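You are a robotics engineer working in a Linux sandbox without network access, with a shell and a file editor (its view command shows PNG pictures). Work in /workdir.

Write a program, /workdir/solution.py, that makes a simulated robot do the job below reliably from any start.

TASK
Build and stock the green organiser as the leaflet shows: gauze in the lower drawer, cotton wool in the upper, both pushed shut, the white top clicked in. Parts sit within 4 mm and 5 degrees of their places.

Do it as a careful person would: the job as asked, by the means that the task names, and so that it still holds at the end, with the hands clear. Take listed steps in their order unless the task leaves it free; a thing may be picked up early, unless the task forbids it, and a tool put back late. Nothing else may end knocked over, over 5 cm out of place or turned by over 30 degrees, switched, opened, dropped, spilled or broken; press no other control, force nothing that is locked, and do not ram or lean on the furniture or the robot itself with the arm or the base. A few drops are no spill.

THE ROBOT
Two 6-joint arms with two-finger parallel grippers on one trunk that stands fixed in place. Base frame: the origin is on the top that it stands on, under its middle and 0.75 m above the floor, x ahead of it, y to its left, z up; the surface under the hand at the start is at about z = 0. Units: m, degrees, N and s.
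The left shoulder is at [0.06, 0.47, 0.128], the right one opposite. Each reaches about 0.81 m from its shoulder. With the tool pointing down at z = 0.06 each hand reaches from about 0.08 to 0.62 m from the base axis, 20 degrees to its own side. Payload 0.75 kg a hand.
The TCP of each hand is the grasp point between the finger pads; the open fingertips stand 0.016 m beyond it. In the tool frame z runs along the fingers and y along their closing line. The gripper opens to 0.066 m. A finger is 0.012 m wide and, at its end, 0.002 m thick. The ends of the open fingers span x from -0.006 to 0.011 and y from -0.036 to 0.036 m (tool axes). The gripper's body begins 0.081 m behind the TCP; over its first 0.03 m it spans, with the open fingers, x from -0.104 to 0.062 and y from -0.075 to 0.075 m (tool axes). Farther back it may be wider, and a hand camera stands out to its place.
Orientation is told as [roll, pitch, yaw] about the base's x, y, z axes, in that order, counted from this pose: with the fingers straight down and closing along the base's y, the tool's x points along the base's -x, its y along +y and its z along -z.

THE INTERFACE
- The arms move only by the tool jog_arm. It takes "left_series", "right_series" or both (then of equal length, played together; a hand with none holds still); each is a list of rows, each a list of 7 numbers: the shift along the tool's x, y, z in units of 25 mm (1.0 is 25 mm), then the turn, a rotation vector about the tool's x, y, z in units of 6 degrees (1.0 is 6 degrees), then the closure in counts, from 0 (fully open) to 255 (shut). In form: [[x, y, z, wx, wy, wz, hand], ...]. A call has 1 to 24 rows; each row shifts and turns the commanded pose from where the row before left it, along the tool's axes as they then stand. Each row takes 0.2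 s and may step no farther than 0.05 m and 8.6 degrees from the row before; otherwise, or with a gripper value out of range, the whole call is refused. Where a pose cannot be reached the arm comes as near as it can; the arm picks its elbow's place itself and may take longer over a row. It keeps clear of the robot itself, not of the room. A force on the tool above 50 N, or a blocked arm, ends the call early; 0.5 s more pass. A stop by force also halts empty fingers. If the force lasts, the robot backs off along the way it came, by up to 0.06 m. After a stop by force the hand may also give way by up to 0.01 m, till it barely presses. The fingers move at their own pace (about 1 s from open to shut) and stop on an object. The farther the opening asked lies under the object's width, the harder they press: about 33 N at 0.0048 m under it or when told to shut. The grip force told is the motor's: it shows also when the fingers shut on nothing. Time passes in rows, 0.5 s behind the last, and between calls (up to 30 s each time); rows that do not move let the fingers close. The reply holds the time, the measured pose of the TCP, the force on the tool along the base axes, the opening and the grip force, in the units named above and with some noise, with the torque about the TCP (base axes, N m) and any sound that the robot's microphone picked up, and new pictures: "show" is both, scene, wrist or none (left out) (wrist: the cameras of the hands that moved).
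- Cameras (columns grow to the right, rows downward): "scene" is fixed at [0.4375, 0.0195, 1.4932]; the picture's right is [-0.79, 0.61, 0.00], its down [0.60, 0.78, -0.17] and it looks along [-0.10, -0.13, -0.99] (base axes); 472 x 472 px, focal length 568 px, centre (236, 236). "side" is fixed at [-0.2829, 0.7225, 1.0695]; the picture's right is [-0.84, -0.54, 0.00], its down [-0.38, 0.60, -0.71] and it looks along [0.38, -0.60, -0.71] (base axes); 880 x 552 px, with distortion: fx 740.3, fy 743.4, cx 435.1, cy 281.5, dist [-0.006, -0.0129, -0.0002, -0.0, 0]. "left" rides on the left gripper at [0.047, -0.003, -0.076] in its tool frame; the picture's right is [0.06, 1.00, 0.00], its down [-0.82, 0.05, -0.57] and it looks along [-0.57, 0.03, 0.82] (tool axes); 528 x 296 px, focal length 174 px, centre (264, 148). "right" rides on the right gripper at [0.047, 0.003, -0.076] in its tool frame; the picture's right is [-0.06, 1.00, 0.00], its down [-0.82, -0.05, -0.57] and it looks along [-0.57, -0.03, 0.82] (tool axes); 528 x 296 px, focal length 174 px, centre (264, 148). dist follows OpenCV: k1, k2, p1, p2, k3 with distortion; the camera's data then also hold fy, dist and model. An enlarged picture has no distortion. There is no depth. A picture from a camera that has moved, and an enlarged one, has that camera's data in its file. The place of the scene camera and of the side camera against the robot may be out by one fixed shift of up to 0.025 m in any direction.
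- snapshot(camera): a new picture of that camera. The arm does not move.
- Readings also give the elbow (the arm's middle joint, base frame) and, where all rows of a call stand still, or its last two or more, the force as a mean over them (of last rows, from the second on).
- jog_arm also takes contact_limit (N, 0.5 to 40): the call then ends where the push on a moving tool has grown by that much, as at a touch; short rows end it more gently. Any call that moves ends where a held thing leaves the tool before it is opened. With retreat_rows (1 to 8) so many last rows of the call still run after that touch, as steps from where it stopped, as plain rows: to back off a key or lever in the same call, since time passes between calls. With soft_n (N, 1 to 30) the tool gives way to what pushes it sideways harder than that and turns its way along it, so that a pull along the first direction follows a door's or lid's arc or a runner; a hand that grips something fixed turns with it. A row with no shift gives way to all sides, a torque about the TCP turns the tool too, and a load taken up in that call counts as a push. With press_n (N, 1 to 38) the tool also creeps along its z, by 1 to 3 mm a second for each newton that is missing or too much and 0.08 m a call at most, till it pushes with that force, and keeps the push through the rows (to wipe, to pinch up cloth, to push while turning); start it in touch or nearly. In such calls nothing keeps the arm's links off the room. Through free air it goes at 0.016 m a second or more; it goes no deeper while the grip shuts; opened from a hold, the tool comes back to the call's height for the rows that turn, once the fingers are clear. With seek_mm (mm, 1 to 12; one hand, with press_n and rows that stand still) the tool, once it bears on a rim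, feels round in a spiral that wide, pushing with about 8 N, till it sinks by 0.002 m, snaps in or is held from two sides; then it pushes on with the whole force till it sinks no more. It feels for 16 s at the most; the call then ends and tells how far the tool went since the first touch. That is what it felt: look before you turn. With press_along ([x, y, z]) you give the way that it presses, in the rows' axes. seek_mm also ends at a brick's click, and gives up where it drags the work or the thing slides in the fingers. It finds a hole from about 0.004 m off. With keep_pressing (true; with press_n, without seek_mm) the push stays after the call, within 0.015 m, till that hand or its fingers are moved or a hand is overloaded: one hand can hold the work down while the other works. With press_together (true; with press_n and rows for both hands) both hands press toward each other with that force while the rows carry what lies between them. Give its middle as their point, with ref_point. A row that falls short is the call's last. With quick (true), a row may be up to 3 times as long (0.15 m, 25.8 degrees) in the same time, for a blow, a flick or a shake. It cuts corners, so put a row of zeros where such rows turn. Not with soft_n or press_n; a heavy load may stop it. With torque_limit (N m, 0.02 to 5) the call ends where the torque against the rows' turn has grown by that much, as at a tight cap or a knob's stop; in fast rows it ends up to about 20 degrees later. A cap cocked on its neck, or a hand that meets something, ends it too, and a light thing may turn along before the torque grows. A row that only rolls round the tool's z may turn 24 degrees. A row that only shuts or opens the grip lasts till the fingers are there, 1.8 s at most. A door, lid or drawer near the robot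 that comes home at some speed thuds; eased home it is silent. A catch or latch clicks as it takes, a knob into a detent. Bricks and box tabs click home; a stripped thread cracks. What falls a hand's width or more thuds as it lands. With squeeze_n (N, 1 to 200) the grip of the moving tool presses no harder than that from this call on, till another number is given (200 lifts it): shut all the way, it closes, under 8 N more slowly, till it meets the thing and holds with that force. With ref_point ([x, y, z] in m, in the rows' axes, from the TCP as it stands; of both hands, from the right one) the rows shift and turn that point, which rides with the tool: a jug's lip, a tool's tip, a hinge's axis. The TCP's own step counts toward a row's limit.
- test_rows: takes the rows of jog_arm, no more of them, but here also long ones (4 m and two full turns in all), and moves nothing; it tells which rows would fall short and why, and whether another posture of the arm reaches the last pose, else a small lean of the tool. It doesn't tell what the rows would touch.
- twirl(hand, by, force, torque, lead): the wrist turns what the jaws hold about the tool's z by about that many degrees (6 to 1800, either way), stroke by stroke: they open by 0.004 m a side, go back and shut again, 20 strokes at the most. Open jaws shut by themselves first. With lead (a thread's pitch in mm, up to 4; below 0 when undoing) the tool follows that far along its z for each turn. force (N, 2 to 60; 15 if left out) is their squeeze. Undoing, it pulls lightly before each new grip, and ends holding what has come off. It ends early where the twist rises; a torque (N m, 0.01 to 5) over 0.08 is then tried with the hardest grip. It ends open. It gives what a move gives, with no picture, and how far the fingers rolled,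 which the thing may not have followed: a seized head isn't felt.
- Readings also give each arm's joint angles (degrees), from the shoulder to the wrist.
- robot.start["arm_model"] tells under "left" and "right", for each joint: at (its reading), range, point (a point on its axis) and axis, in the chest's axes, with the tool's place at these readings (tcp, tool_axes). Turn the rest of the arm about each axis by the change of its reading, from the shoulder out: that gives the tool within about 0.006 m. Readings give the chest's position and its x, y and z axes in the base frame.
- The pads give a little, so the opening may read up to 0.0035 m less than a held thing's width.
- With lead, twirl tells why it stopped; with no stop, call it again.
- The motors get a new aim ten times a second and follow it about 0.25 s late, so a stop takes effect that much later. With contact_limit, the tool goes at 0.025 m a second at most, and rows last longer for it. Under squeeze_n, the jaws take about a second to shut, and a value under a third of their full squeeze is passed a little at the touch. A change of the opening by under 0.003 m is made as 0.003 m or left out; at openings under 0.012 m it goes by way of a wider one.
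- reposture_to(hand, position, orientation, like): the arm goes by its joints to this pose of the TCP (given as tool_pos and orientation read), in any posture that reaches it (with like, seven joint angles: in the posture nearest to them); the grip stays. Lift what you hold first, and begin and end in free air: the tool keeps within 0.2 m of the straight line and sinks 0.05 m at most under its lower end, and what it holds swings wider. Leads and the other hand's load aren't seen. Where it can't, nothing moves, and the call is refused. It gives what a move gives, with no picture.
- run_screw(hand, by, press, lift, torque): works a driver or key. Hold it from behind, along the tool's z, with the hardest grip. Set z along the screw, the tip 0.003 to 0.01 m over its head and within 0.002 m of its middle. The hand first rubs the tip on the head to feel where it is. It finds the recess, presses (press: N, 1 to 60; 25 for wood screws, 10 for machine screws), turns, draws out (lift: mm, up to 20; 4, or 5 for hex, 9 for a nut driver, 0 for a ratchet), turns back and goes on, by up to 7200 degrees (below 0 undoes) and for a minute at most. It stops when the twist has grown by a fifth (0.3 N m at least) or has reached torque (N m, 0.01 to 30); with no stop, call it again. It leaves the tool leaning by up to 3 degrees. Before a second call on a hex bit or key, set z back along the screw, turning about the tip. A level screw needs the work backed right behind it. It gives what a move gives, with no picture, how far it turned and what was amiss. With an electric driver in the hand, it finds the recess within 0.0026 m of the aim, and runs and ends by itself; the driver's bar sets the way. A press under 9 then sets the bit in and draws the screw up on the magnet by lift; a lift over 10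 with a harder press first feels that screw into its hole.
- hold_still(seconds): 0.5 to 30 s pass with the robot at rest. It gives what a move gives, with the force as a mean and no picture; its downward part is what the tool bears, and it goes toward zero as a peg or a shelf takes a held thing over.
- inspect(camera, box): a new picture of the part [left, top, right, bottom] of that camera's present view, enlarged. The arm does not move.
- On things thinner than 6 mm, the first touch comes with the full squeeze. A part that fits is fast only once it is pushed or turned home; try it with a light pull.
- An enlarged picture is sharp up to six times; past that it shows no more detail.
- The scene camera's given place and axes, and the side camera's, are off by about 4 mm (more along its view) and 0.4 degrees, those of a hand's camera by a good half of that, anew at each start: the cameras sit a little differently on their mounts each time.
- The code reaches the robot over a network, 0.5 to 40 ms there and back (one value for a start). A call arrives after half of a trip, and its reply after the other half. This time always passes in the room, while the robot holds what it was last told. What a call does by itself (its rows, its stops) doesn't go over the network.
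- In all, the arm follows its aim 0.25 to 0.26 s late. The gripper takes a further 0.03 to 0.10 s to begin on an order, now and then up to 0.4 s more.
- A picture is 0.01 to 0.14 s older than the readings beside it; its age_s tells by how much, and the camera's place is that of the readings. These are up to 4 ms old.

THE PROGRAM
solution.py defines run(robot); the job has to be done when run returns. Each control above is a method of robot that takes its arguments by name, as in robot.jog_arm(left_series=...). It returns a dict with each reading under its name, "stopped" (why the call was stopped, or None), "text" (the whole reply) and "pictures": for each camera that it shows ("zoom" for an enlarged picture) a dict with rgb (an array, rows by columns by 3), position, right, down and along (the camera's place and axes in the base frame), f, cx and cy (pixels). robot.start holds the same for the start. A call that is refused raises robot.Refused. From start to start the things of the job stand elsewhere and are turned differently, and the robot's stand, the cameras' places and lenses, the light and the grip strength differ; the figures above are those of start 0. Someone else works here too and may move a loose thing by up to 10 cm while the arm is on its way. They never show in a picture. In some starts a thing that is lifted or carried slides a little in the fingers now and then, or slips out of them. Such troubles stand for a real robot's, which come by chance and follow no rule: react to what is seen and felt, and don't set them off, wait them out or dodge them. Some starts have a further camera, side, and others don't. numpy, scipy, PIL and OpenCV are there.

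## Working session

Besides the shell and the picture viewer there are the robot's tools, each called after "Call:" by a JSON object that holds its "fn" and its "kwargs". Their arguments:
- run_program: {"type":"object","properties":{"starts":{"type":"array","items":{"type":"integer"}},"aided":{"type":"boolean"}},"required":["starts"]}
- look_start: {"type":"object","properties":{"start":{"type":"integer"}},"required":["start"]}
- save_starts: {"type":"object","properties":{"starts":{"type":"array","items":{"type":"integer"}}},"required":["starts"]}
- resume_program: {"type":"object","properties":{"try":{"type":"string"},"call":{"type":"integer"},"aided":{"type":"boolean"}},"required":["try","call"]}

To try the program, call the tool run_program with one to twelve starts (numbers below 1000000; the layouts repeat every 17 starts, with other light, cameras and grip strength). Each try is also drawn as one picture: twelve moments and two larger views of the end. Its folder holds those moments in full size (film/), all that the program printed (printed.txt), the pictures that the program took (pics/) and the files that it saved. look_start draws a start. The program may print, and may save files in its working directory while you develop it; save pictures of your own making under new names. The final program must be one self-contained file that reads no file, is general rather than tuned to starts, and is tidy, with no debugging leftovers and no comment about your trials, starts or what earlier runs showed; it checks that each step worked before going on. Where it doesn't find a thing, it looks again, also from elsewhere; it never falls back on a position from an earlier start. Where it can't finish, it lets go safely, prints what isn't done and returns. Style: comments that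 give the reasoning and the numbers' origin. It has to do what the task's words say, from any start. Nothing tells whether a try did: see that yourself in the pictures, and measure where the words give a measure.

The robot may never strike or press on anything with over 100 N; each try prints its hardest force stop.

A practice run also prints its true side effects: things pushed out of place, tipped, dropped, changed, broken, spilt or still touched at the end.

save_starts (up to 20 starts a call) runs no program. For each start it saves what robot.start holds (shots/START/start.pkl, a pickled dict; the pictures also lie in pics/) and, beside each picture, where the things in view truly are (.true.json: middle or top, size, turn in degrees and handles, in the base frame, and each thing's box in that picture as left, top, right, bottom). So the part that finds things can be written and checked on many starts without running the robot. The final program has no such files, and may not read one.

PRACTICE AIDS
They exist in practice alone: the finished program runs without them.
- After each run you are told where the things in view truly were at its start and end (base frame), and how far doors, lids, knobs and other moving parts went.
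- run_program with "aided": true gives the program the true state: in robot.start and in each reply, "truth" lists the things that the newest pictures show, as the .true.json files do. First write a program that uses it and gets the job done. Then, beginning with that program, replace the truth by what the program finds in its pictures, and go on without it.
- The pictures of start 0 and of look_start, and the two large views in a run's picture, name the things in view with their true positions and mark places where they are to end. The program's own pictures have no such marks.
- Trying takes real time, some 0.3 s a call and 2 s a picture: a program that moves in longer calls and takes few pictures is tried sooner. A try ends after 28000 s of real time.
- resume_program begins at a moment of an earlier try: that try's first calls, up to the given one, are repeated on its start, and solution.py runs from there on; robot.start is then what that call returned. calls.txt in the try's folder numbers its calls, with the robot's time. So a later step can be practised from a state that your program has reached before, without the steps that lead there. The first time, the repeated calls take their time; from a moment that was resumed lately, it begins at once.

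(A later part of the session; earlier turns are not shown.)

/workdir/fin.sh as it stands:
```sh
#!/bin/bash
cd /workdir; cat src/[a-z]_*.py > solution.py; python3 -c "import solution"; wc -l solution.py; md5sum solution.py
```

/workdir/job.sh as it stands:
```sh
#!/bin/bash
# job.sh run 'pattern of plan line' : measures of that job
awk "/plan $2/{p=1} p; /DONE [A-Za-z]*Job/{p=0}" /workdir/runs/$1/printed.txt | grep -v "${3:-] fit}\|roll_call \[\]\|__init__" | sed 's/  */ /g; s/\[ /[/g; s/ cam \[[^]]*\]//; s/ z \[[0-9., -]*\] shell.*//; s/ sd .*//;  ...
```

View /workdir/runs/039_start231/film.png

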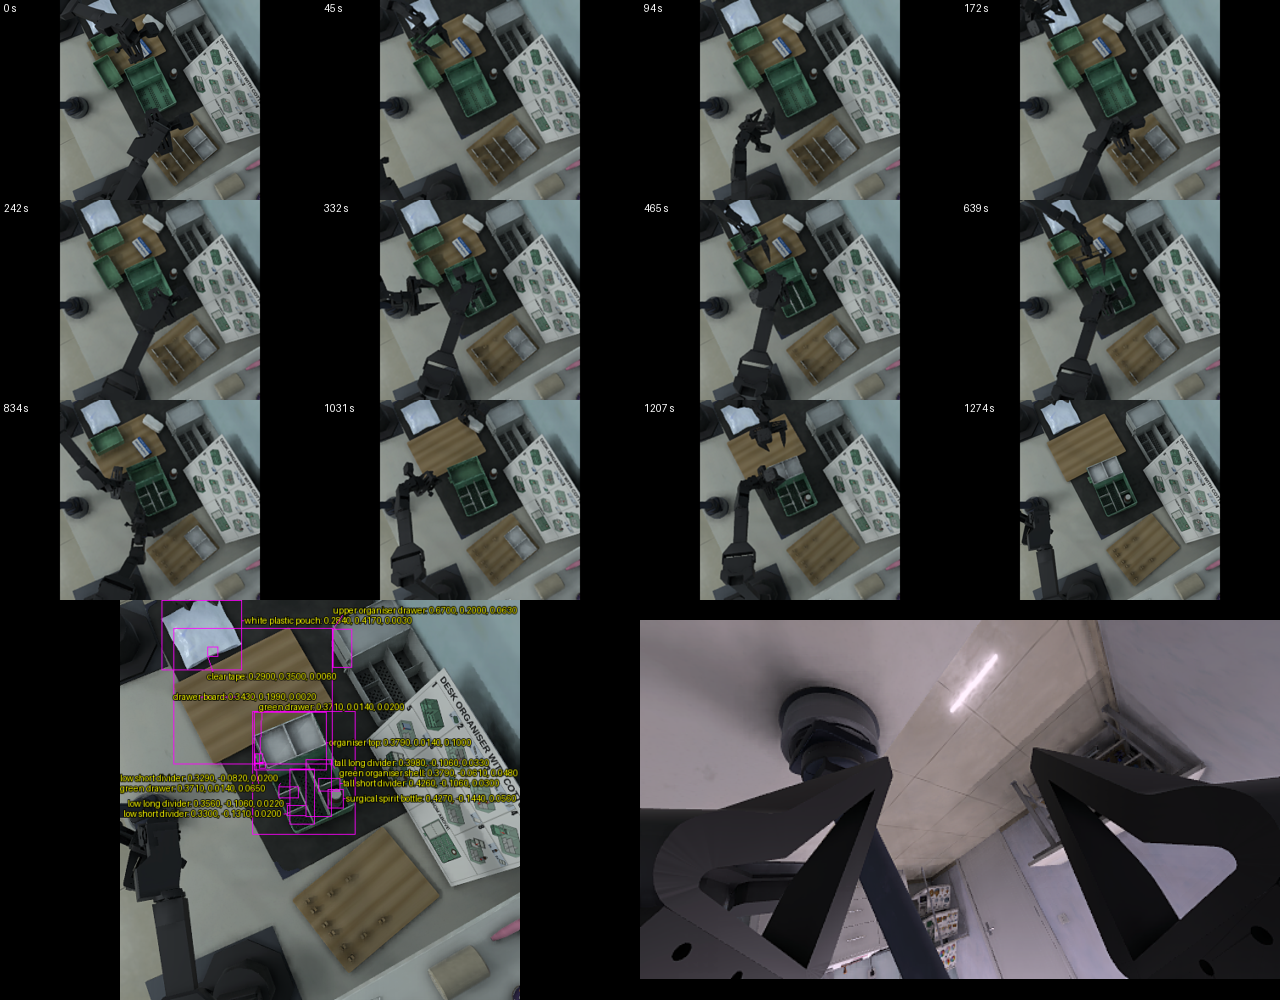

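```bash
cd /workdir && for r in 219 220 226 227 229 231 232 233; do ./job.sh 039_start$r 'StockJob cotton' | cut -c1-200 | head -8; done; grep -n "plan StockJob cotton" -A12 runs/039_start231/printed.txt | cut -c1-250
```

```text
c579] plan StockJob cotton wool left cost [3.88] z [-0. -0.34 -0.94]
c589] take ('width', 0.0462, 4.4) 14.2s
c600] [-74.18 -0.3 117.41 -3.48 -1.45 178.65] ERR [1.1 -3.87 3.24] yaw -0.3 tilt 3
c603] [-76.37 -1.48 102.51 -0.68 -0.14 -179.84] ERR [0.34 -4.05 2.69] yaw -0.8 tilt 2
c612] [-75.86 1.76 50.84 1.05 -0.49 -0.3 ] ERR [0.75 -1.19 -0.73] yaw -0.3 tilt 0
c612] do DONE StockJob cotton wool [2.2 3.55 4.1 ] 95.3s
c521] plan StockJob cotton wool left cost [3.53] z [0. 0.34 -0.94]
c534] take ('width', 0.0496, 4.4) 74.2s
c543] [-73.8 -1.09 112.36 -0.63 0.43 -0.46] ERR [0.37 -5.22 2.36] yaw 0.5 tilt 3
c547] [-75.08 -0.42 100.85 -0.1 0.4 0.27] ERR [-0.11 -4.5 3.22] yaw 0.3 tilt 4
c551] [-73.93 -0.57 105.07 -0.12 0.23 -0.07] ERR [0.17 -4.74 3.04] yaw -0.1 tilt 4
c559] [-74.28 -0.2 53.25 -2.03 -0.56 -0.85] ERR [-0.48 -2.88 2.88] yaw -0.8 tilt 0
c559] do DONE StockJob cotton wool [1.07 2.61 8.01] 148.7s
c468] plan StockJob cotton wool left cost [3.04] z [0. 0.17 -0.98]
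c480] take ('width', 0.0405, 2.9) 16.9s
c488] [-73.43 -0.15 113.38 0.04 0.49 0.11] ERR [0.7 -2.88 8.75] yaw -0.9 tilt 0
c491] [-73.88 -0.25 101.7 -0.1 0.18 0.05] ERR [0.17 -2.96 8.62] yaw -0.9 tilt 0
c499] [-75.43 -0.7 54.1 -0.55 -0.34 0.37] ERR [0.6 -2.73 3.17] yaw -0.6 tilt 0
c499] do DONE StockJob cotton wool [1.61 1.01 6.69] 74.3s
c570] plan StockJob cotton wool left cost [2.54] z [0. 0. -1.]
c581] take ('width', 0.049, 3.8) 16.8s
c590] [-75.15 -0.76 117.7 -0.22 0.29 -179.67] ERR [-2.34 3.57 4.9 ] yaw -0.7 tilt 2
c593] [-73.77 -0.6 103.33 0.01 0.49 -179.97] ERR [-1.81 3.83 4.78] yaw -1.0 tilt 2
c601] [-73.42 -4.26 51.03 0.64 -0.28 0.24] ERR [-1.48 -0.36 1.13] yaw 0.2 tilt 0
c601] do DONE StockJob cotton wool [1.29 3.72 3.84] 71.9s
c533] plan StockJob cotton wool left cost [3.19] z [0. 0.34 -0.94]
c543] take ('width', 0.0377, 2.3) 19.2s
c551] [-75.84 -0.52 110.19 -0.34 0.75 -0.22] ERR [-0.74 -3.81 10.91] yaw -0.2 tilt 1
c555] [-75.58 -1. 101.01 -0.53 0.38 0.23] ERR [-1.55 -4.24 10.49] yaw 0.2 tilt 1
c560] [-73.91 0.17 103.41 -0.14 -0.26 -0.15] ERR [-0.99 -4.11 10.95] yaw -0.2 tilt 0
c568] [-74.09 -0.26 53.8 -0.66 -0.44 -0.13] ERR [-1.19 -3.43 4.03] yaw -0.1 tilt 0
c568] do DONE StockJob cotton wool [0.39 1.4 6.44] 72.6s
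c639] plan StockJob cotton wool left cost [3.27] z [0. 0.34 -0.94]
c652] take ('width', 0.0344, 2.8) 17.4s
c664] [-76.62 -0.78 119.82 0. 0.13 0.12] ERR [0.49 -4.79 7.89] yaw 0.1 tilt 2
c667] [-73.82 -0.02 105.14 -0.07 0.01 -0.07] ERR [0.31 -5.01 8.03] yaw -0.1 tilt 2
c675] [-73.84 -0.72 53.95 -0.03 -0.07 0.36] ERR [0.26 -4.72 3.23] yaw 0.4 tilt 0
c675] do DONE StockJob cotton wool [0.84 0.75 5.78] 101.2s
c605] plan StockJob cotton wool left cost [3.99] z [-0. -0.34 -0.94]
c617] take ('width', 0.0485, 3.6) 26.5s
c628] [-70.75 -0.02 118.49 -0.9 -1.95 179.23] ERR [0.96 0.93 4.09] yaw 0.2 tilt 5
c631] [-74.29 -0.92 104.05 -0.13 0.42 -179.81] ERR [2.08 0.83 5.87] yaw 0.2 tilt 5
c639] [-75.01 -4.48 52.52 5.33 -2.2 0.52] ERR [1.35 -1.2 1.88] yaw 0.4 tilt 0
c639] do DONE StockJob cotton wool [2.37 6.42 11.15] 165.2s
c598] plan StockJob cotton wool left cost [4.17] z [-0. -0.34 -0.94]
c609] take ('width', 0.0343, 2.7) 72.0s
c619] [-71.49 -0.46 124.74 -1.11 -3.97 179.88] ERR [0.02 -3.53 6.66] yaw -0.1 tilt 4
c623] [-74.9 1.32 104.3 0.51 -0.9 179.87] ERR [0.34 -3.55 6.71] yaw -0.1 tilt 2
c633] [-74.21 -1.68 52.52 -1.35 -0.1 -0.86] ERR [-0.16 -1.36 2.62] yaw -0.9 tilt 0
c633] do DONE StockJob cotton wool [0.96 0.77 5.63] 155.4s
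418:[1898s c639] plan StockJob cotton wool left cost [3.27] at [-0.   -5.47 24.81] z [ 0.    0.34 -0.94] x [-0.   -0.94 -0.34] end [-74.35  -1.3   69.  ] 3.6s
419-[1905s c643] fit 271 cotton wool*: match 0.61 sup 45 ev 21 d [-2.16 -5.58  1.35 -0.57 -0.58 -0.8 ] sd [0.41 0.56 1.05 0.85 0.93 0.52] 0.2s
420-[1907s c645] fit 272 cotton wool: match 0.65 sup 43 ev 23 d [ 0.07  0.56 -1.26 -0.51 -0.31 -0.11] sd [0.44 0.44 0.8  0.78 0.94 0.59] 0.1s
421-[1915s c652] take ('width', 0.0344, 2.8) 17.4s
422-[1961s c662] __init__ [ 51.8  122.02 279.67] 25.2s
423-[1968s c664] fit 273 shell: 0-14 match 0.62 sup 201 ev 298 d [ 1.04 -0.18 -0.4   0.63  0.14 -0.4 ] sd [0.21 0.24 0.34 0.11 0.2  0.09] 5.5s
424-[1968s c664] measure [-76.62  -0.78 119.82   0.     0.13   0.12] cam [-0.05 -1.87 -1.13  0.07  0.33  0.2 ] ERR [ 0.49 -4.79  7.89] yaw 0.1 tilt 2 z [0.108, 0.136] shell [0.381, -0.063, 0.048] -90.0 6.5s
425-[1977s c667] fit 274 shell: 0-14 match 0.62 sup 216 ev 310 d [-0.11 -0.1   0.13 -0.04  0.11  0.  ] sd [0.2  0.24 0.34 0.11 0.2  0.09] 5.3s
426-[1977s c667] measure [-73.82  -0.02 105.14  -0.07   0.01  -0.07] cam [-0.1  -1.97 -1.56 -0.01  0.21  0.18] ERR [ 0.31 -5.01  8.03] yaw -0.1 tilt 2 z [0.093, 0.121] shell [0.381, -0.063, 0.048] -90.0 6.1s
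427-[1988s c673] fit 275 shell: 0-14 match 0.57 sup 240 ev 314 d [-0.63 -0.29 -0.08  0.04 -0.04  0.11] sd [0.18 0.23 0.3  0.11 0.17 0.08] 2.0s
428-[1991s c675] fit 276 cotton wool: 7-14 match 0.65 sup 45 ev 22 d [ 0.51  0.58  5.79 -0.03 -0.06  0.36] sd [0.58 0.5  0.88 1.08 1.62 0.55] 0.5s
429-[1991s c675] fit 277 cotton wool*: 7-14 match 0.66 sup 47 ev 25 d [ 0.55  0.28  6.52 -0.59 -0.12  0.31] sd [0.81 0.54 0.92 1.21 2.48 0.56] 0.4s
430-[1991s c675] measure [-73.84  -0.72  53.95  -0.03  -0.07   0.36] cam [-0.47 -2.01 -1.63  0.01  0.23  0.25] ERR [ 0.26 -4.72  3.23] yaw 0.4 tilt 0 z [0.048, 0.072] shell [0.38, -0.062, 0.048] -90.0 5.9s
```

```bash
cd /workdir && ./fin.sh && awk 'length>130' solution.py | head; python3 -m pyflakes solution.py 2>&1 | head; python3 -c "import solution" && sed -n 1,45p solution.py; wc solution.py; grep -n -i "truth\|pickle\|debug\|trial\|open(" solution.py | head; cp -r src /tmp/src_039
```

```text
2603 solution.py
a9d5fa156bada8090e208ddb53cfdf3a  solution.py
python3.13: No module named pyflakes
"""Builds and stocks the green desk organiser.

The leaflet's order is: the long dividers, the short dividers, the lower drawer, the gauze (from above,
into the shut drawer), the upper drawer, the cotton wool, and then the bottle and the white top.

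The parts have a millimetre or two of play, while arms and cameras are out by ten times that. So:
1. The shell is found by the scene camera. Both hands then look at it from many postures, which gives its
   size, the table's height, the offsets of the joints and the true places of the cameras.
2. Each part is found from afar by outline and colour, and measured from near by, where the edges of
   its model are fitted to the picture.
3. For each step, the arm, the grasp and the way are chosen together, against a model of all that stands
   around. If there are none, whatever is in the way is moved first.
4. While one hand puts a part in, both hands' cameras measure it against the shell, before it enters
   and after it is let go. After any setback, all things are looked for anew and the step is taken up again.

Lengths are in m and angles in radians, unless mm or degrees are named.
"""

import copy
import itertools
import math
from contextlib import contextmanager, suppress
from dataclasses import dataclass
from functools import cached_property, lru_cache

import cv2
import numpy as np
from scipy import ndimage
from scipy.linalg import block_diag, eigh
from scipy.optimize import least_squares
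from scipy.spatial import ConvexHull
from scipy.spatial.transform import Rotation

MM = 0.001
DEG = math.pi / 180
EX, EY, EZ = np.eye(3)
inverse = np.linalg.inv


class Setback(Exception):
    """A step did not go as planned; the message tells what was seen."""


# --------------------------------------------------------------------------------------
# Poses (4 x 4 matrices)
  2603  16672 133958 solution.py
```

Call:
{"fn": "run_program", "kwargs": {"starts": [234,235,236,237,238,239,240,241,242,243,244,245]}}

```text
start 234: the program ran to its end; ended at 1199 s after 696 calls; force stops 0; side effects: none; picture: runs/040_start234/film.png
truly, at the start (base frame, m): green organiser shell middle [0.408, -0.037, 0.047], turned -76.0 degrees; tall long divider middle [0.366, -0.331, 0.038], turned -92.0 degrees; low long divider middle [0.309, -0.329, 0.026], turned -92.0 degrees; tall short divider middle [0.248, -0.398, 0.035], turned -92.0 degrees; low short divider middle [0.253, -0.254, 0.024], turned -92.0 degrees; low short divider middle [0.251, -0.325, 0.024], turned -92.0 degrees; surgical spirit bottle middle [0.277, -0.161, 0.053], turned 9.0 degrees; green drawer middle [0.241, 0.325, 0.024], turned 105.0 degrees; green drawer middle [0.172, 0.183, 0.023], turned -91.0 degrees; gauze pack middle [0.389, 0.186, 0.014], turned 66.0 degrees; folded cotton wool middle [0.519, 0.232, 0.016], turned 147.0 degrees; organiser top middle [0.491, -0.359, 0.011], turned -179.0 degrees; binder clip middle [0.338, -0.444, 0.391], turned -5.0 degrees; binder clip jaw middle [0.337, -0.451, 0.399], turned to -0.0 degrees (shut 0.0, open 40.0); divider board middle [0.372, -0.331, 0.005], turned -92.0 degrees; muscle gel tube middle [0.405, -0.521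, 0.437], turned -175.0 degrees
truly, at the end (base frame, m): green organiser shell middle [0.409, -0.036, 0.047], turned -75.0 degrees; tall long divider middle [0.441, -0.077, 0.032], turned 105.0 degrees; low long divider middle [0.398, -0.089, 0.02], turned 105.0 degrees; tall short divider middle [0.47, -0.069, 0.029], turned 15.0 degrees; low short divider middle [0.365, -0.071, 0.018], turned -165.0 degrees; low short divider middle [0.378, -0.121, 0.018], turned -165.0 degrees; surgical spirit bottle middle [0.48, -0.107, 0.056], turned -81.0 degrees; green drawer middle [0.381, 0.039, 0.065], turned -75.0 degrees; green drawer middle [0.381, 0.037, 0.018], turned -75.0 degrees; gauze pack middle [0.387, 0.04, 0.01], turned 105.0 degrees; folded cotton wool middle [0.385, 0.038, 0.06], turned 106.0 degrees; organiser top middle [0.389, 0.04, 0.102], turned -75.0 degrees; clear tape middle [0.309, 0.42, 0.003]; white plastic pouch middle [0.304, 0.486, 0.0]; drawer board middle [0.346, 0.268, -0.002], turned -84.0 degrees; binder clip middle [0.338, -0.444, 0.391], turned -5.0 degrees
truly, parts that move: binder clip jaw turns from 0 (shut) to 40 (open) degrees: -0 at the start, -0 to -0 on the way, -0 at the end; upper organiser drawer slides from 0 (shut) to 124 (open) mm: -0 at the start, -0 to -0 on the way, -0 at the end; lower organiser drawer slides from 0 (shut) to 124 (open) mm: 1.4 at the start, 1.4 to 1.4 on the way, 1.4 at the end
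The organiser is built and stocked.

start 235: the program ran to its end; ended at 1237 s after 846 calls; force stops 0; side effects: none; picture: runs/040_start235/film.png
truly, at the start (base frame, m): green organiser shell middle [0.381, -0.144, 0.053], turned -92.0 degrees; tall long divider middle [0.336, -0.455, 0.043], turned -103.0 degrees; low long divider middle [0.281, -0.442, 0.032], turned -103.0 degrees; tall short divider middle [0.208, -0.497, 0.04], turned -103.0 degrees; low short divider middle [0.242, -0.358, 0.03], turned -103.0 degrees; low short divider middle [0.226, -0.427, 0.03], turned -103.0 degrees; surgical spirit bottle middle [0.224, -0.243, 0.058], turned 149.0 degrees; green drawer middle [0.314, 0.217, 0.03], turned -92.0 degrees; green drawer middle [0.187, 0.062, 0.028], turned -54.0 degrees; gauze pack middle [0.541, 0.093, 0.02], turned 133.0 degrees; folded cotton wool middle [0.522, 0.219, 0.022], turned 89.0 degrees; organiser top middle [0.425, -0.45, 0.017], turned -30.0 degrees; binder clip middle [0.276, -0.567, 0.399], turned -12.0 degrees; makeup brush middle [0.571, -0.568, 0.405], turned -2.0 degrees; divider board middle [0.342, -0.456, 0.011], turned -103.0 degrees; white plastic pouch middle [0.355, 0.361, 0.006]
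truly, at the end (base frame, m): green organiser shell middle [0.388, -0.135, 0.053], turned -92.0 degrees; tall long divider middle [0.405, -0.183, 0.037], turned -92.0 degrees; low long divider middle [0.362, -0.181, 0.026], turned 88.0 degrees; tall short divider middle [0.435, -0.184, 0.035], turned -2.0 degrees; low short divider middle [0.335, -0.155, 0.024], turned 178.0 degrees; low short divider middle [0.333, -0.206, 0.024], turned -2.0 degrees; surgical spirit bottle middle [0.434, -0.223, 0.061], turned 179.0 degrees; green drawer middle [0.382, -0.056, 0.07], turned -92.0 degrees; green drawer middle [0.382, -0.056, 0.023], turned -92.0 degrees; gauze pack middle [0.387, -0.06, 0.016], turned -93.0 degrees; folded cotton wool middle [0.391, -0.055, 0.065], turned 87.0 degrees; organiser top middle [0.391, -0.057, 0.106], turned 88.0 degrees; binder clip middle [0.276, -0.567, 0.399], turned -12.0 degrees; divider board middle [0.345, -0.457, 0.011], turned -103.0 degrees
truly, parts that move: upper organiser drawer slides from 0 (shut) to 127 (open) mm: 0 at the start, 0 to 0 on the way, 0 at the end; lower organiser drawer slides from 0 (shut) to 127 (open) mm: 1.5 at the start, 1.5 to 1.5 on the way, 1.5 at the end
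The organiser is built and stocked.

start 236: the program ran to its end; ended at 1170 s after 697 calls; force stops 0; side effects: none; picture: runs/040_start236/film.png
truly, at the start (base frame, m): green organiser shell middle [0.386, -0.1, 0.051], turned -85.0 degrees; tall long divider middle [0.396, -0.393, 0.041], turned -86.0 degrees; low long divider middle [0.334, -0.398, 0.029], turned -86.0 degrees; tall short divider middle [0.278, -0.477, 0.038], turned -86.0 degrees; low short divider middle [0.267, -0.325, 0.027], turned -86.0 degrees; low short divider middle [0.273, -0.4, 0.027], turned -86.0 degrees; surgical spirit bottle middle [0.207, -0.366, 0.057], turned 44.0 degrees; green drawer middle [0.167, 0.205, 0.026], turned 148.0 degrees; green drawer middle [0.177, 0.023, 0.023], turned 85.0 degrees; gauze pack middle [0.537, 0.068, 0.011], turned -38.0 degrees; folded cotton wool middle [0.387, 0.096, 0.018], turned 144.0 degrees; organiser top middle [0.508, -0.366, 0.013], turned 14.0 degrees; binder clip middle [0.322, -0.53, 0.394], turned -5.0 degrees; binder clip jaw middle [0.321, -0.537, 0.402], turned to -0.0 degrees (shut 0.0, open 40.0); white plastic pouch middle [0.293, 0.401, 0.001]; divider board middle [0.4, -0.393, 0.007], turned -86.0 degrees
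truly, at the end (base frame, m): green organiser shell middle [0.323, -0.133, 0.051], turned -84.0 degrees; tall long divider middle [0.348, -0.181, 0.035], turned 95.0 degrees; low long divider middle [0.302, -0.185, 0.023], turned -84.0 degrees; tall short divider middle [0.379, -0.177, 0.032], turned 5.0 degrees; low short divider middle [0.271, -0.161, 0.021], turned -175.0 degrees; low short divider middle [0.276, -0.216, 0.021], turned -175.0 degrees; surgical spirit bottle middle [0.385, -0.22, 0.06], turned -6.0 degrees; green drawer middle [0.306, -0.05, 0.07], turned -84.0 degrees; green drawer middle [0.306, -0.052, 0.02], turned -84.0 degrees; gauze pack middle [0.311, -0.051, 0.012], turned -85.0 degrees; folded cotton wool middle [0.317, -0.049, 0.065], turned -84.0 degrees; organiser top middle [0.314, -0.05, 0.108], turned 95.0 degrees
truly, parts that move: binder clip jaw turns from 0 (shut) to 40 (open) degrees: -0 at the start, -0 to -0 on the way, -0 at the end; upper organiser drawer slides from 0 (shut) to 130 (open) mm: 0 at the start, 0 to 0 on the way, 0 at the end; lower organiser drawer slides from 0 (shut) to 130 (open) mm: 1.5 at the start, 1.5 to 1.5 on the way, 1.5 at the end
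gauze: the gauze could not be found
The organiser is built and stocked.

start 237: the program ran to its end; ended at 1265 s after 751 calls; force stops 0; side effects: none; picture: runs/040_start237/film.png
truly, at the start (base frame, m): green organiser shell middle [0.396, -0.084, 0.052], turned -94.0 degrees; tall long divider middle [0.333, -0.378, 0.041], turned -97.0 degrees; low long divider middle [0.271, -0.37, 0.029], turned -97.0 degrees; tall short divider middle [0.2, -0.438, 0.038], turned -97.0 degrees; low short divider middle [0.219, -0.284, 0.027], turned -97.0 degrees; low short divider middle [0.21, -0.36, 0.027], turned -97.0 degrees; surgical spirit bottle middle [0.098, -0.297, 0.057], turned 65.0 degrees; green drawer middle [0.24, 0.233, 0.025], turned 82.0 degrees; green drawer middle [0.208, 0.066, 0.024], turned -32.0 degrees; gauze pack middle [0.368, 0.106, 0.014], turned -70.0 degrees; folded cotton wool middle [0.514, 0.205, 0.017], turned 66.0 degrees; organiser top middle [0.44, -0.489, 0.013], turned 26.0 degrees; binder clip middle [0.25, -0.502, 0.392], turned -14.0 degrees; binder clip jaw middle [0.248, -0.509, 0.401], turned to -0.0 degrees (shut 0.0, open 40.0); white plastic pouch middle [0.365, 0.422, 0.001]; muscle gel tube middle [0.304, -0.588, 0.441], turned 176.0 degrees
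truly, at the end (base frame, m): green organiser shell middle [0.396, -0.093, 0.052], turned -93.0 degrees; tall long divider middle [0.415, -0.144, 0.035], turned -93.0 degrees; low long divider middle [0.367, -0.142, 0.022], turned -93.0 degrees; tall short divider middle [0.447, -0.146, 0.032], turned -4.0 degrees; low short divider middle [0.339, -0.112, 0.02], turned -3.0 degrees; low short divider middle [0.336, -0.168, 0.02], turned -2.0 degrees; surgical spirit bottle middle [0.446, -0.188, 0.06], turned -178.0 degrees; green drawer middle [0.392, -0.008, 0.071], turned -93.0 degrees; green drawer middle [0.391, -0.007, 0.02], turned -94.0 degrees; gauze pack middle [0.398, -0.005, 0.012], turned -93.0 degrees; folded cotton wool middle [0.403, -0.007, 0.065], turned 87.0 degrees; organiser top middle [0.4, -0.008, 0.11], turned 87.0 degrees; clear tape middle [0.359, 0.356, 0.004]; white plastic pouch middle [0.365, 0.422, 0.001]; drawer board middle [0.387, 0.198, -0.001], turned -94.0 degrees; upper organiser drawer middle [0.709, 0.142, 0.059], slid to -0.0 (shut 0.0, open 0.125)
truly, parts that move: binder clip jaw turns from 0 (shut) to 40 (open) degrees: -0 at the start, -0 to -0 on the way, -0 at the end; upper organiser drawer slides from 0 (shut) to 125 (open) mm: -0 at the start, -0 to -0 on the way, -0 at the end; lower organiser drawer slides from 0 (shut) to 125 (open) mm: 1.4 at the start, 1.4 to 1.4 on the way, 1.4 at the end
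The organiser is built and stocked.

start 238: the program ran to its end; ended at 1398 s after 807 calls; force stops 0; side effects: none; picture: runs/040_start238/film.png
truly, at the start (base frame, m): green organiser shell middle [0.368, -0.09, 0.051], turned -82.0 degrees; tall long divider middle [0.323, -0.381, 0.042], turned -86.0 degrees; low long divider middle [0.268, -0.384, 0.03], turned -86.0 degrees; tall short divider middle [0.217, -0.455, 0.039], turned -86.0 degrees; low short divider middle [0.208, -0.317, 0.029], turned -86.0 degrees; low short divider middle [0.212, -0.386, 0.029], turned -86.0 degrees; surgical spirit bottle middle [0.205, -0.08, 0.056], turned 8.0 degrees; green drawer middle [0.243, 0.243, 0.029], turned -90.0 degrees; green drawer middle [0.167, 0.086, 0.029], turned -158.0 degrees; gauze pack middle [0.463, 0.121, 0.019], turned -155.0 degrees; folded cotton wool middle [0.453, 0.276, 0.021], turned 165.0 degrees; organiser top middle [0.433, -0.492, 0.016], turned -6.0 degrees; divider board middle [0.328, -0.38, 0.01], turned -86.0 degrees; white plastic pouch middle [0.279, 0.393, 0.006]; clear tape middle [0.279, 0.326, 0.009]; muscle gel tube middle [0.303, -0.619, 0.446], turned -179.0 degrees
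truly, at the end (base frame, m): green organiser shell middle [0.387, -0.089, 0.051], turned -86.0 degrees; tall long divider middle [0.409, -0.132, 0.036], turned -86.0 degrees; low long divider middle [0.367, -0.135, 0.025], turned -86.0 degrees; tall short divider middle [0.438, -0.13, 0.033], turned 4.0 degrees; low short divider middle [0.339, -0.113, 0.023], turned -176.0 degrees; low short divider middle [0.342, -0.162, 0.023], turned 5.0 degrees; surgical spirit bottle middle [0.44, -0.168, 0.059], turned 22.0 degrees; green drawer middle [0.374, -0.013, 0.068], turned -86.0 degrees; green drawer middle [0.373, -0.013, 0.023], turned -86.0 degrees; gauze pack middle [0.38, -0.013, 0.016], turned -85.0 degrees; folded cotton wool middle [0.384, -0.012, 0.063], turned -85.0 degrees; organiser top middle [0.381, -0.013, 0.103], turned 94.0 degrees; clear tape middle [0.279, 0.326, 0.009]; drawer board middle [0.317, 0.181, 0.004], turned -90.0 degrees
truly, parts that move: upper organiser drawer slides from 0 (shut) to 122 (open) mm: -0 at the start, -0 to -0 on the way, -0 at the end; lower organiser drawer slides from 0 (shut) to 122 (open) mm: 1.4 at the start, 1.4 to 1.4 on the way, 1.4 at the end
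lower drawer: the shell has moved
The organiser is built and stocked.

start 239: the program ran to its end; ended at 1204 s after 680 calls; force stops 0; side effects: none; picture: runs/040_start239/film.png
truly, at the start (base frame, m): green organiser shell middle [0.387, -0.067, 0.049], turned -89.0 degrees; tall long divider middle [0.326, -0.334, 0.04], turned -90.0 degrees; low long divider middle [0.271, -0.334, 0.029], turned -90.0 degrees; tall short divider middle [0.216, -0.402, 0.037], turned -90.0 degrees; low short divider middle [0.215, -0.264, 0.027], turned -90.0 degrees; low short divider middle [0.216, -0.332, 0.027], turned -90.0 degrees; surgical spirit bottle middle [0.277, -0.481, 0.055], turned 156.0 degrees; green drawer middle [0.268, 0.237, 0.027], turned -91.0 degrees; green drawer middle [0.2, 0.066, 0.025], turned 13.0 degrees; gauze pack middle [0.514, 0.145, 0.017], turned -59.0 degrees; folded cotton wool middle [0.446, 0.326, 0.017], turned 2.0 degrees; organiser top middle [0.434, -0.397, 0.015], turned -160.0 degrees; binder clip middle [0.277, -0.483, 0.396], turned -9.0 degrees; white plastic pouch middle [0.314, 0.447, 0.005]; glue stick middle [0.258, -0.565, 0.437], turned -179.0 degrees; muscle gel tube middle [0.338, -0.565, 0.443], turned -179.0 degrees
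truly, at the end (base frame, m): green organiser shell middle [0.388, -0.062, 0.049], turned -90.0 degrees; tall long divider middle [0.406, -0.107, 0.035], turned -90.0 degrees; low long divider middle [0.364, -0.107, 0.024], turned -90.0 degrees; tall short divider middle [0.435, -0.107, 0.032], turned 0.0 degrees; low short divider middle [0.338, -0.082, 0.022], turned 179.0 degrees; low short divider middle [0.338, -0.131, 0.022], turned -1.0 degrees; surgical spirit bottle middle [0.435, -0.146, 0.057], turned -143.0 degrees; green drawer middle [0.381, 0.014, 0.067], turned -90.0 degrees; green drawer middle [0.381, 0.013, 0.021], turned -90.0 degrees; gauze pack middle [0.386, 0.015, 0.014], turned -90.0 degrees; folded cotton wool middle [0.388, 0.015, 0.062], turned 90.0 degrees; organiser top middle [0.388, 0.014, 0.101], turned -90.0 degrees; white plastic pouch middle [0.314, 0.447, 0.005]; drawer board middle [0.364, 0.2, 0.003], turned -91.0 degrees; upper organiser drawer middle [0.68, 0.195, 0.061], slid to -0.0 (shut 0.0, open 0.121); lower organiser drawer middle [0.679, 0.195, 0.014], slid to 0.0014 (shut 0.0, open 0.121)
truly, parts that move: upper organiser drawer slides from 0 (shut) to 121 (open) mm: -0 at the start, -0 to -0 on the way, -0 at the end; lower organiser drawer slides from 0 (shut) to 121 (open) mm: 1.4 at the start, 1.4 to 1.4 on the way, 1.4 at the end
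The organiser is built and stocked.

start 240: the program ran to its end; ended at 835 s after 548 calls; force stops 0; side effects: none; picture: runs/040_start240/film.png
truly, at the start (base frame, m): green organiser shell middle [0.427, -0.088, 0.049], turned -81.0 degrees; tall long divider middle [0.416, -0.374, 0.04], turned -75.0 degrees; low long divider middle [0.363, -0.388, 0.028], turned -75.0 degrees; tall short divider middle [0.326, -0.468, 0.037], turned -75.0 degrees; low short divider middle [0.291, -0.334, 0.027], turned -75.0 degrees; low short divider middle [0.309, -0.401, 0.027], turned -75.0 degrees; surgical spirit bottle middle [0.526, -0.539, 0.015], turned 16.0 degrees; green drawer middle [0.239, 0.235, 0.027], turned 58.0 degrees; green drawer middle [0.194, -0.029, 0.018], turned 69.0 degrees; gauze pack middle [0.522, 0.142, 0.018], turned 58.0 degrees; folded cotton wool middle [0.43, 0.263, 0.02], turned 44.0 degrees; organiser top middle [0.072, -0.267, 0.006], turned -15.0 degrees; binder clip middle [0.33, -0.493, 0.395], turned -7.0 degrees; binder clip jaw middle [0.33, -0.5, 0.403], turned to -0.0 degrees (shut 0.0, open 40.0); divider board middle [0.421, -0.372, 0.009], turned -75.0 degrees; white plastic pouch middle [0.336, 0.438, 0.004]
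truly, at the end (base frame, m): green organiser shell middle [0.429, -0.086, 0.049], turned -81.0 degrees; tall long divider middle [0.455, -0.128, 0.034], turned 99.0 degrees; low long divider middle [0.413, -0.135, 0.023], turned 99.0 degrees; tall short divider middle [0.484, -0.123, 0.031], turned 9.0 degrees; low short divider middle [0.384, -0.114, 0.021], turned 9.0 degrees; low short divider middle [0.391, -0.164, 0.021], turned 9.0 degrees; surgical spirit bottle middle [0.526, -0.539, 0.015], turned 16.0 degrees; green drawer middle [0.41, -0.012, 0.066], turned -81.0 degrees; green drawer middle [0.41, -0.013, 0.021], turned -81.0 degrees; gauze pack middle [0.414, -0.013, 0.014], turned 100.0 degrees; folded cotton wool middle [0.43, 0.259, 0.02], turned 45.0 degrees; organiser top middle [0.072, -0.267, 0.006], turned -15.0 degrees; clear tape middle [0.338, 0.371, 0.007]; white plastic pouch middle [0.336, 0.438, 0.004]; drawer board middle [0.371, 0.216, 0.003], turned -89.0 degrees; upper organiser drawer middle [0.711, 0.202, 0.063], slid to 0.0 (shut 0.0, open 0.127)
truly, parts that move: binder clip jaw turns from 0 (shut) to 40 (open) degrees: -0 at the start, -0 to -0 on the way, -0 at the end; upper organiser drawer slides from 0 (shut) to 127 (open) mm: 0 at the start, 0 to 0 on the way, 0 at the end; lower organiser drawer slides from 0 (shut) to 127 (open) mm: 1.5 at the start, 1.5 to 1.5 on the way, 1.5 at the end
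Stopped, the cotton wool could not be found. Not done: cotton wool, bottle, top.

start 241: the program ran to its end; ended at 1165 s after 729 calls; force stops 0; side effects: none; picture: runs/040_start241/film.png
truly, at the start (base frame, m): green organiser shell middle [0.419, -0.051, 0.055], turned -88.0 degrees; tall long divider middle [0.364, -0.351, 0.045], turned -90.0 degrees; low long divider middle [0.301, -0.35, 0.033], turned -91.0 degrees; tall short divider middle [0.239, -0.425, 0.042], turned -91.0 degrees; low short divider middle [0.24, -0.272, 0.031], turned -91.0 degrees; low short divider middle [0.24, -0.348, 0.031], turned -91.0 degrees; surgical spirit bottle middle [0.362, -0.242, 0.07], turned 6.0 degrees; green drawer middle [0.261, 0.222, 0.03], turned 91.0 degrees; green drawer middle [0.206, -0.068, 0.021], turned 9.0 degrees; gauze pack middle [0.501, 0.169, 0.02], turned 59.0 degrees; folded cotton wool middle [0.498, 0.308, 0.022], turned 82.0 degrees; organiser top middle [0.482, -0.418, 0.017], turned 154.0 degrees; binder clip middle [0.311, -0.477, 0.396], turned -8.0 degrees; binder clip jaw middle [0.31, -0.483, 0.404], turned to -0.0 degrees (shut 0.0, open 40.0); divider board middle [0.368, -0.351, 0.011], turned -91.0 degrees; makeup brush middle [0.605, -0.455, 0.404], turned 2.0 degrees
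truly, at the end (base frame, m): green organiser shell middle [0.416, -0.045, 0.055], turned -89.0 degrees; tall long divider middle [0.438, -0.096, 0.039], turned 91.0 degrees; low long divider middle [0.391, -0.096, 0.027], turned -89.0 degrees; tall short divider middle [0.47, -0.096, 0.036], turned 1.0 degrees; low short divider middle [0.361, -0.069, 0.024], turned 0.0 degrees; low short divider middle [0.362, -0.124, 0.024], turned 0.0 degrees; surgical spirit bottle middle [0.471, -0.14, 0.064], turned 19.0 degrees; green drawer middle [0.407, 0.037, 0.074], turned -89.0 degrees; green drawer middle [0.407, 0.038, 0.024], turned -89.0 degrees; gauze pack middle [0.413, 0.04, 0.016], turned 90.0 degrees; folded cotton wool middle [0.416, 0.039, 0.069], turned 91.0 degrees; organiser top middle [0.415, 0.039, 0.113], turned -89.0 degrees; drawer board middle [0.375, 0.241, 0.003], turned -87.0 degrees; clear tape middle [0.321, 0.388, 0.008]; white plastic pouch middle [0.319, 0.454, 0.005]; upper organiser drawer middle [0.693, 0.217, 0.064], slid to 0.0 (shut 0.0, open 0.127)
truly, parts that move: binder clip jaw turns from 0 (shut) to 40 (open) degrees: -0 at the start, -0 to -0 on the way, -0 at the end; upper organiser drawer slides from 0 (shut) to 127 (open) mm: 0 at the start, 0 to 0 on the way, 0 at the end; lower organiser drawer slides from 0 (shut) to 127 (open) mm: 1.5 at the start, 1.5 to 1.5 on the way, 1.5 at the end
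The organiser is built and stocked.

start 242: the program ran to its end; ended at 8 s after 3 calls; force stops 0; side effects: none; picture: runs/040_start242/film.png
truly, at the start (base frame, m): green organiser shell middle [0.36, -0.057, 0.05], turned -86.0 degrees; tall long divider middle [0.326, -0.351, 0.041], turned -86.0 degrees; low long divider middle [0.271, -0.355, 0.029], turned -86.0 degrees; tall short divider middle [0.22, -0.426, 0.038], turned -86.0 degrees; low short divider middle [0.21, -0.288, 0.028], turned -86.0 degrees; low short divider middle [0.215, -0.357, 0.028], turned -86.0 degrees; surgical spirit bottle middle [0.457, -0.243, 0.063], turned 3.0 degrees; green drawer middle [0.316, 0.279, 0.028], turned -93.0 degrees; green drawer middle [0.134, 0.017, 0.019], turned -22.0 degrees; gauze pack middle [0.494, 0.292, 0.018], turned 74.0 degrees; folded cotton wool middle [0.338, 0.153, 0.02], turned 163.0 degrees; organiser top middle [0.438, -0.367, 0.015], turned 78.0 degrees; binder clip middle [0.275, -0.498, 0.396], turned -10.0 degrees; drawer board middle [0.385, 0.218, 0.003], turned -93.0 degrees; divider board middle [0.331, -0.351, 0.009], turned -86.0 degrees; muscle gel tube middle [0.334, -0.581, 0.441], turned 180.0 degrees
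truly, at the end (base frame, m): green organiser shell middle [0.36, -0.057, 0.05], turned -86.0 degrees; tall long divider middle [0.326, -0.351, 0.041], turned -86.0 degrees; low long divider middle [0.271, -0.355, 0.029], turned -86.0 degrees; tall short divider middle [0.22, -0.426, 0.038], turned -86.0 degrees; low short divider middle [0.21, -0.288, 0.028], turned -86.0 degrees; low short divider middle [0.215, -0.357, 0.028], turned -86.0 degrees; surgical spirit bottle middle [0.457, -0.243, 0.063], turned 3.0 degrees; green drawer middle [0.316, 0.279, 0.028], turned -93.0 degrees; green drawer middle [0.134, 0.017, 0.019], turned -22.0 degrees; gauze pack middle [0.494, 0.292, 0.018], turned 74.0 degrees; folded cotton wool middle [0.338, 0.153, 0.02], turned 163.0 degrees; organiser top middle [0.438, -0.367, 0.015], turned 78.0 degrees; binder clip middle [0.275, -0.498, 0.396], turned -10.0 degrees; upper organiser drawer middle [0.687, 0.175, 0.062], slid to 0.0 (shut 0.0, open 0.122); divider board middle [0.331, -0.351, 0.009], turned -86.0 degrees; drawer board middle [0.385, 0.218, 0.003], turned -93.0 degrees
truly, parts that move: upper organiser drawer slides from 0 (shut) to 122 (open) mm: 0 at the start, 0 to 0 on the way, 0 at the end
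no free place for the right arm
no free place for the right arm
no free place for the right arm
no free place for the right arm
Stopped, the arms and cameras could not be calibrated on the shell. Not done: all steps.

start 243: the program ran to its end; ended at 1249 s after 834 calls; force stops 0; side effects: none; picture: runs/040_start243/film.png
truly, at the start (base frame, m): green organiser shell middle [0.432, -0.032, 0.043], turned -77.0 degrees; tall long divider middle [0.389, -0.321, 0.034], turned -77.0 degrees; low long divider middle [0.335, -0.334, 0.023], turned -77.0 degrees; tall short divider middle [0.295, -0.414, 0.031], turned -77.0 degrees; low short divider middle [0.263, -0.277, 0.021], turned -77.0 degrees; low short divider middle [0.279, -0.345, 0.021], turned -77.0 degrees; surgical spirit bottle middle [0.56, 0.076, 0.049], turned 80.0 degrees; green drawer middle [0.256, 0.239, 0.021], turned 49.0 degrees; green drawer middle [0.206, -0.031, 0.012], turned 30.0 degrees; gauze pack middle [0.456, 0.198, 0.011], turned 75.0 degrees; folded cotton wool middle [0.473, 0.375, 0.013], turned -156.0 degrees; organiser top middle [0.539, -0.392, 0.008], turned 16.0 degrees; drawer board middle [0.39, 0.26, -0.004], turned -81.0 degrees; divider board middle [0.394, -0.32, 0.002], turned -77.0 degrees; binder clip middle [0.353, -0.449, 0.389], turned -4.0 degrees; binder clip jaw middle [0.352, -0.456, 0.398], turned to -0.0 degrees (shut 0.0, open 40.0)
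truly, at the end (base frame, m): green organiser shell middle [0.434, -0.028, 0.043], turned -78.0 degrees; tall long divider middle [0.462, -0.07, 0.028], turned 102.0 degrees; low long divider middle [0.42, -0.078, 0.017], turned 102.0 degrees; tall short divider middle [0.491, -0.064, 0.025], turned 12.0 degrees; low short divider middle [0.388, -0.059, 0.015], turned 12.0 degrees; low short divider middle [0.399, -0.108, 0.015], turned 12.0 degrees; surgical spirit bottle middle [0.499, -0.101, 0.051], turned -39.0 degrees; green drawer middle [0.411, 0.045, 0.061], turned -78.0 degrees; green drawer middle [0.411, 0.045, 0.015], turned -78.0 degrees; gauze pack middle [0.417, 0.048, 0.008], turned 102.0 degrees; folded cotton wool middle [0.418, 0.047, 0.056], turned -78.0 degrees; organiser top middle [0.419, 0.047, 0.096], turned 102.0 degrees; drawer board middle [0.39, 0.26, -0.004], turned -81.0 degrees; upper organiser drawer middle [0.69, 0.269, 0.058], slid to 0.0 (shut 0.0, open 0.128); clear tape middle [0.308, 0.415, 0.001]; white plastic pouch middle [0.302, 0.481, -0.002]
truly, parts that move: binder clip jaw turns from 0 (shut) to 40 (open) degrees: -0 at the start, -0 to -0 on the way, -0 at the end; upper organiser drawer slides from 0 (shut) to 128 (open) mm: 0 at the start, 0 to 0 on the way, 0 at the end; lower organiser drawer slides from 0 (shut) to 128 (open) mm: 1.5 at the start, 1.5 to 1.5 on the way, 1.5 at the end
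The organiser is built and stocked.

start 244: the program ran to its end; ended at 1442 s after 801 calls; force stops 0; side effects: none; picture: runs/040_start244/film.png
truly, at the start (base frame, m): green organiser shell middle [0.402, -0.008, 0.047], turned -85.0 degrees; tall long divider middle [0.39, -0.319, 0.037], turned -91.0 degrees; low long divider middle [0.329, -0.318, 0.025], turned -91.0 degrees; tall short divider middle [0.268, -0.39, 0.034], turned -91.0 degrees; low short divider middle [0.27, -0.24, 0.023], turned -91.0 degrees; low short divider middle [0.269, -0.314, 0.023], turned -91.0 degrees; surgical spirit bottle middle [0.526, -0.091, 0.052], turned 155.0 degrees; green drawer middle [0.226, 0.316, 0.022], turned -85.0 degrees; green drawer middle [0.324, 0.201, 0.022], turned -90.0 degrees; gauze pack middle [0.231, 0.047, 0.002], turned 5.0 degrees; folded cotton wool middle [0.449, 0.307, 0.014], turned -3.0 degrees; organiser top middle [0.488, -0.375, 0.009], turned 171.0 degrees; binder clip middle [0.327, -0.444, 0.389], turned -5.0 degrees; divider board middle [0.395, -0.319, 0.003], turned -91.0 degrees; drawer board middle [0.311, 0.263, -0.004], turned -85.0 degrees; organiser leaflet middle [0.678, -0.203, 0.125], turned -84.0 degrees
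truly, at the end (base frame, m): green organiser shell middle [0.4, -0.009, 0.047], turned -85.0 degrees; tall long divider middle [0.425, -0.056, 0.031], turned 95.0 degrees; low long divider middle [0.379, -0.06, 0.019], turned 95.0 degrees; tall short divider middle [0.456, -0.053, 0.028], turned 6.0 degrees; low short divider middle [0.349, -0.036, 0.017], turned 5.0 degrees; low short divider middle [0.353, -0.09, 0.017], turned 5.0 degrees; surgical spirit bottle middle [0.46, -0.094, 0.055], turned 170.0 degrees; green drawer middle [0.383, 0.072, 0.065], turned -84.0 degrees; green drawer middle [0.384, 0.072, 0.016], turned -85.0 degrees; gauze pack middle [0.391, 0.073, 0.008], turned -85.0 degrees; folded cotton wool middle [0.392, 0.074, 0.06], turned -85.0 degrees; organiser top middle [0.392, 0.073, 0.103], turned -84.0 degrees; upper organiser drawer middle [0.673, 0.269, 0.058], slid to 0.0 (shut 0.0, open 0.129); desk organiser middle [0.683, 0.189, 0.046], turned -85.0 degrees; lower organiser drawer middle [0.672, 0.269, 0.008], slid to 0.0015 (shut 0.0, open 0.129); drawer board middle [0.311, 0.263, -0.004], turned -85.0 degrees
truly, parts that move: upper organiser drawer slides from 0 (shut) to 129 (open) mm: 0 at the start, 0 to 0 on the way, 0 at the end; lower organiser drawer slides from 0 (shut) to 129 (open) mm: 1.5 at the start, 1.5 to 1.5 on the way, 1.5 at the end
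The organiser is built and stocked.

start 245: the program ran to its end; ended at 1269 s after 744 calls; force stops 0; side effects: none; picture: runs/040_start245/film.png
truly, at the start (base frame, m): green organiser shell middle [0.41, -0.037, 0.048], turned -95.0 degrees; tall long divider middle [0.362, -0.339, 0.039], turned -91.0 degrees; low long divider middle [0.305, -0.338, 0.027], turned -91.0 degrees; tall short divider middle [0.247, -0.407, 0.036], turned -91.0 degrees; low short divider middle [0.249, -0.265, 0.026], turned -91.0 degrees; low short divider middle [0.248, -0.335, 0.026], turned -91.0 degrees; surgical spirit bottle middle [0.129, -0.292, 0.054], turned -48.0 degrees; green drawer middle [0.327, 0.305, 0.025], turned -92.0 degrees; green drawer middle [0.268, 0.186, 0.025], turned -94.0 degrees; gauze pack middle [0.245, -0.025, 0.007], turned 21.0 degrees; folded cotton wool middle [0.52, 0.297, 0.016], turned 140.0 degrees; organiser top middle [0.464, -0.438, 0.013], turned -172.0 degrees; binder clip middle [0.28, -0.471, 0.394], turned -10.0 degrees; binder clip jaw middle [0.278, -0.478, 0.403], turned to -0.0 degrees (shut 0.0, open 40.0); white plastic pouch middle [0.318, 0.459, 0.002]; clear tape middle [0.318, 0.393, 0.005]
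truly, at the end (base frame, m): green organiser shell middle [0.415, -0.038, 0.048], turned -97.0 degrees; tall long divider middle [0.428, -0.087, 0.033], turned 83.0 degrees; low long divider middle [0.386, -0.081, 0.022], turned 83.0 degrees; tall short divider middle [0.457, -0.091, 0.03], turned -6.0 degrees; low short divider middle [0.362, -0.053, 0.02], turned 173.0 degrees; low short divider middle [0.355, -0.104, 0.02], turned 174.0 degrees; surgical spirit bottle middle [0.452, -0.128, 0.057], turned -16.0 degrees; green drawer middle [0.416, 0.039, 0.066], turned -97.0 degrees; green drawer middle [0.416, 0.04, 0.019], turned -97.0 degrees; gauze pack middle [0.422, 0.039, 0.012], turned 83.0 degrees; folded cotton wool middle [0.426, 0.042, 0.061], turned 83.0 degrees; organiser top middle [0.424, 0.039, 0.102], turned 83.0 degrees; drawer board middle [0.346, 0.243, 0.0], turned -94.0 degrees; upper organiser drawer middle [0.684, 0.208, 0.06], slid to 0.0 (shut 0.0, open 0.123); clear tape middle [0.318, 0.393, 0.005]; lower organiser drawer middle [0.683, 0.208, 0.012], slid to 0.0014 (shut 0.0, open 0.123)
truly, parts that move: binder clip jaw turns from 0 (shut) to 40 (open) degrees: -0 at the start, -0 to -0 on the way, -0 at the end; upper organiser drawer slides from 0 (shut) to 123 (open) mm: 0 at the start, 0 to 0 on the way, 0 at the end; lower organiser drawer slides from 0 (shut) to 123 (open) mm: 1.4 at the start, 1.4 to 1.4 on the way, 1.4 at the end
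The organiser is built and stocked.
```

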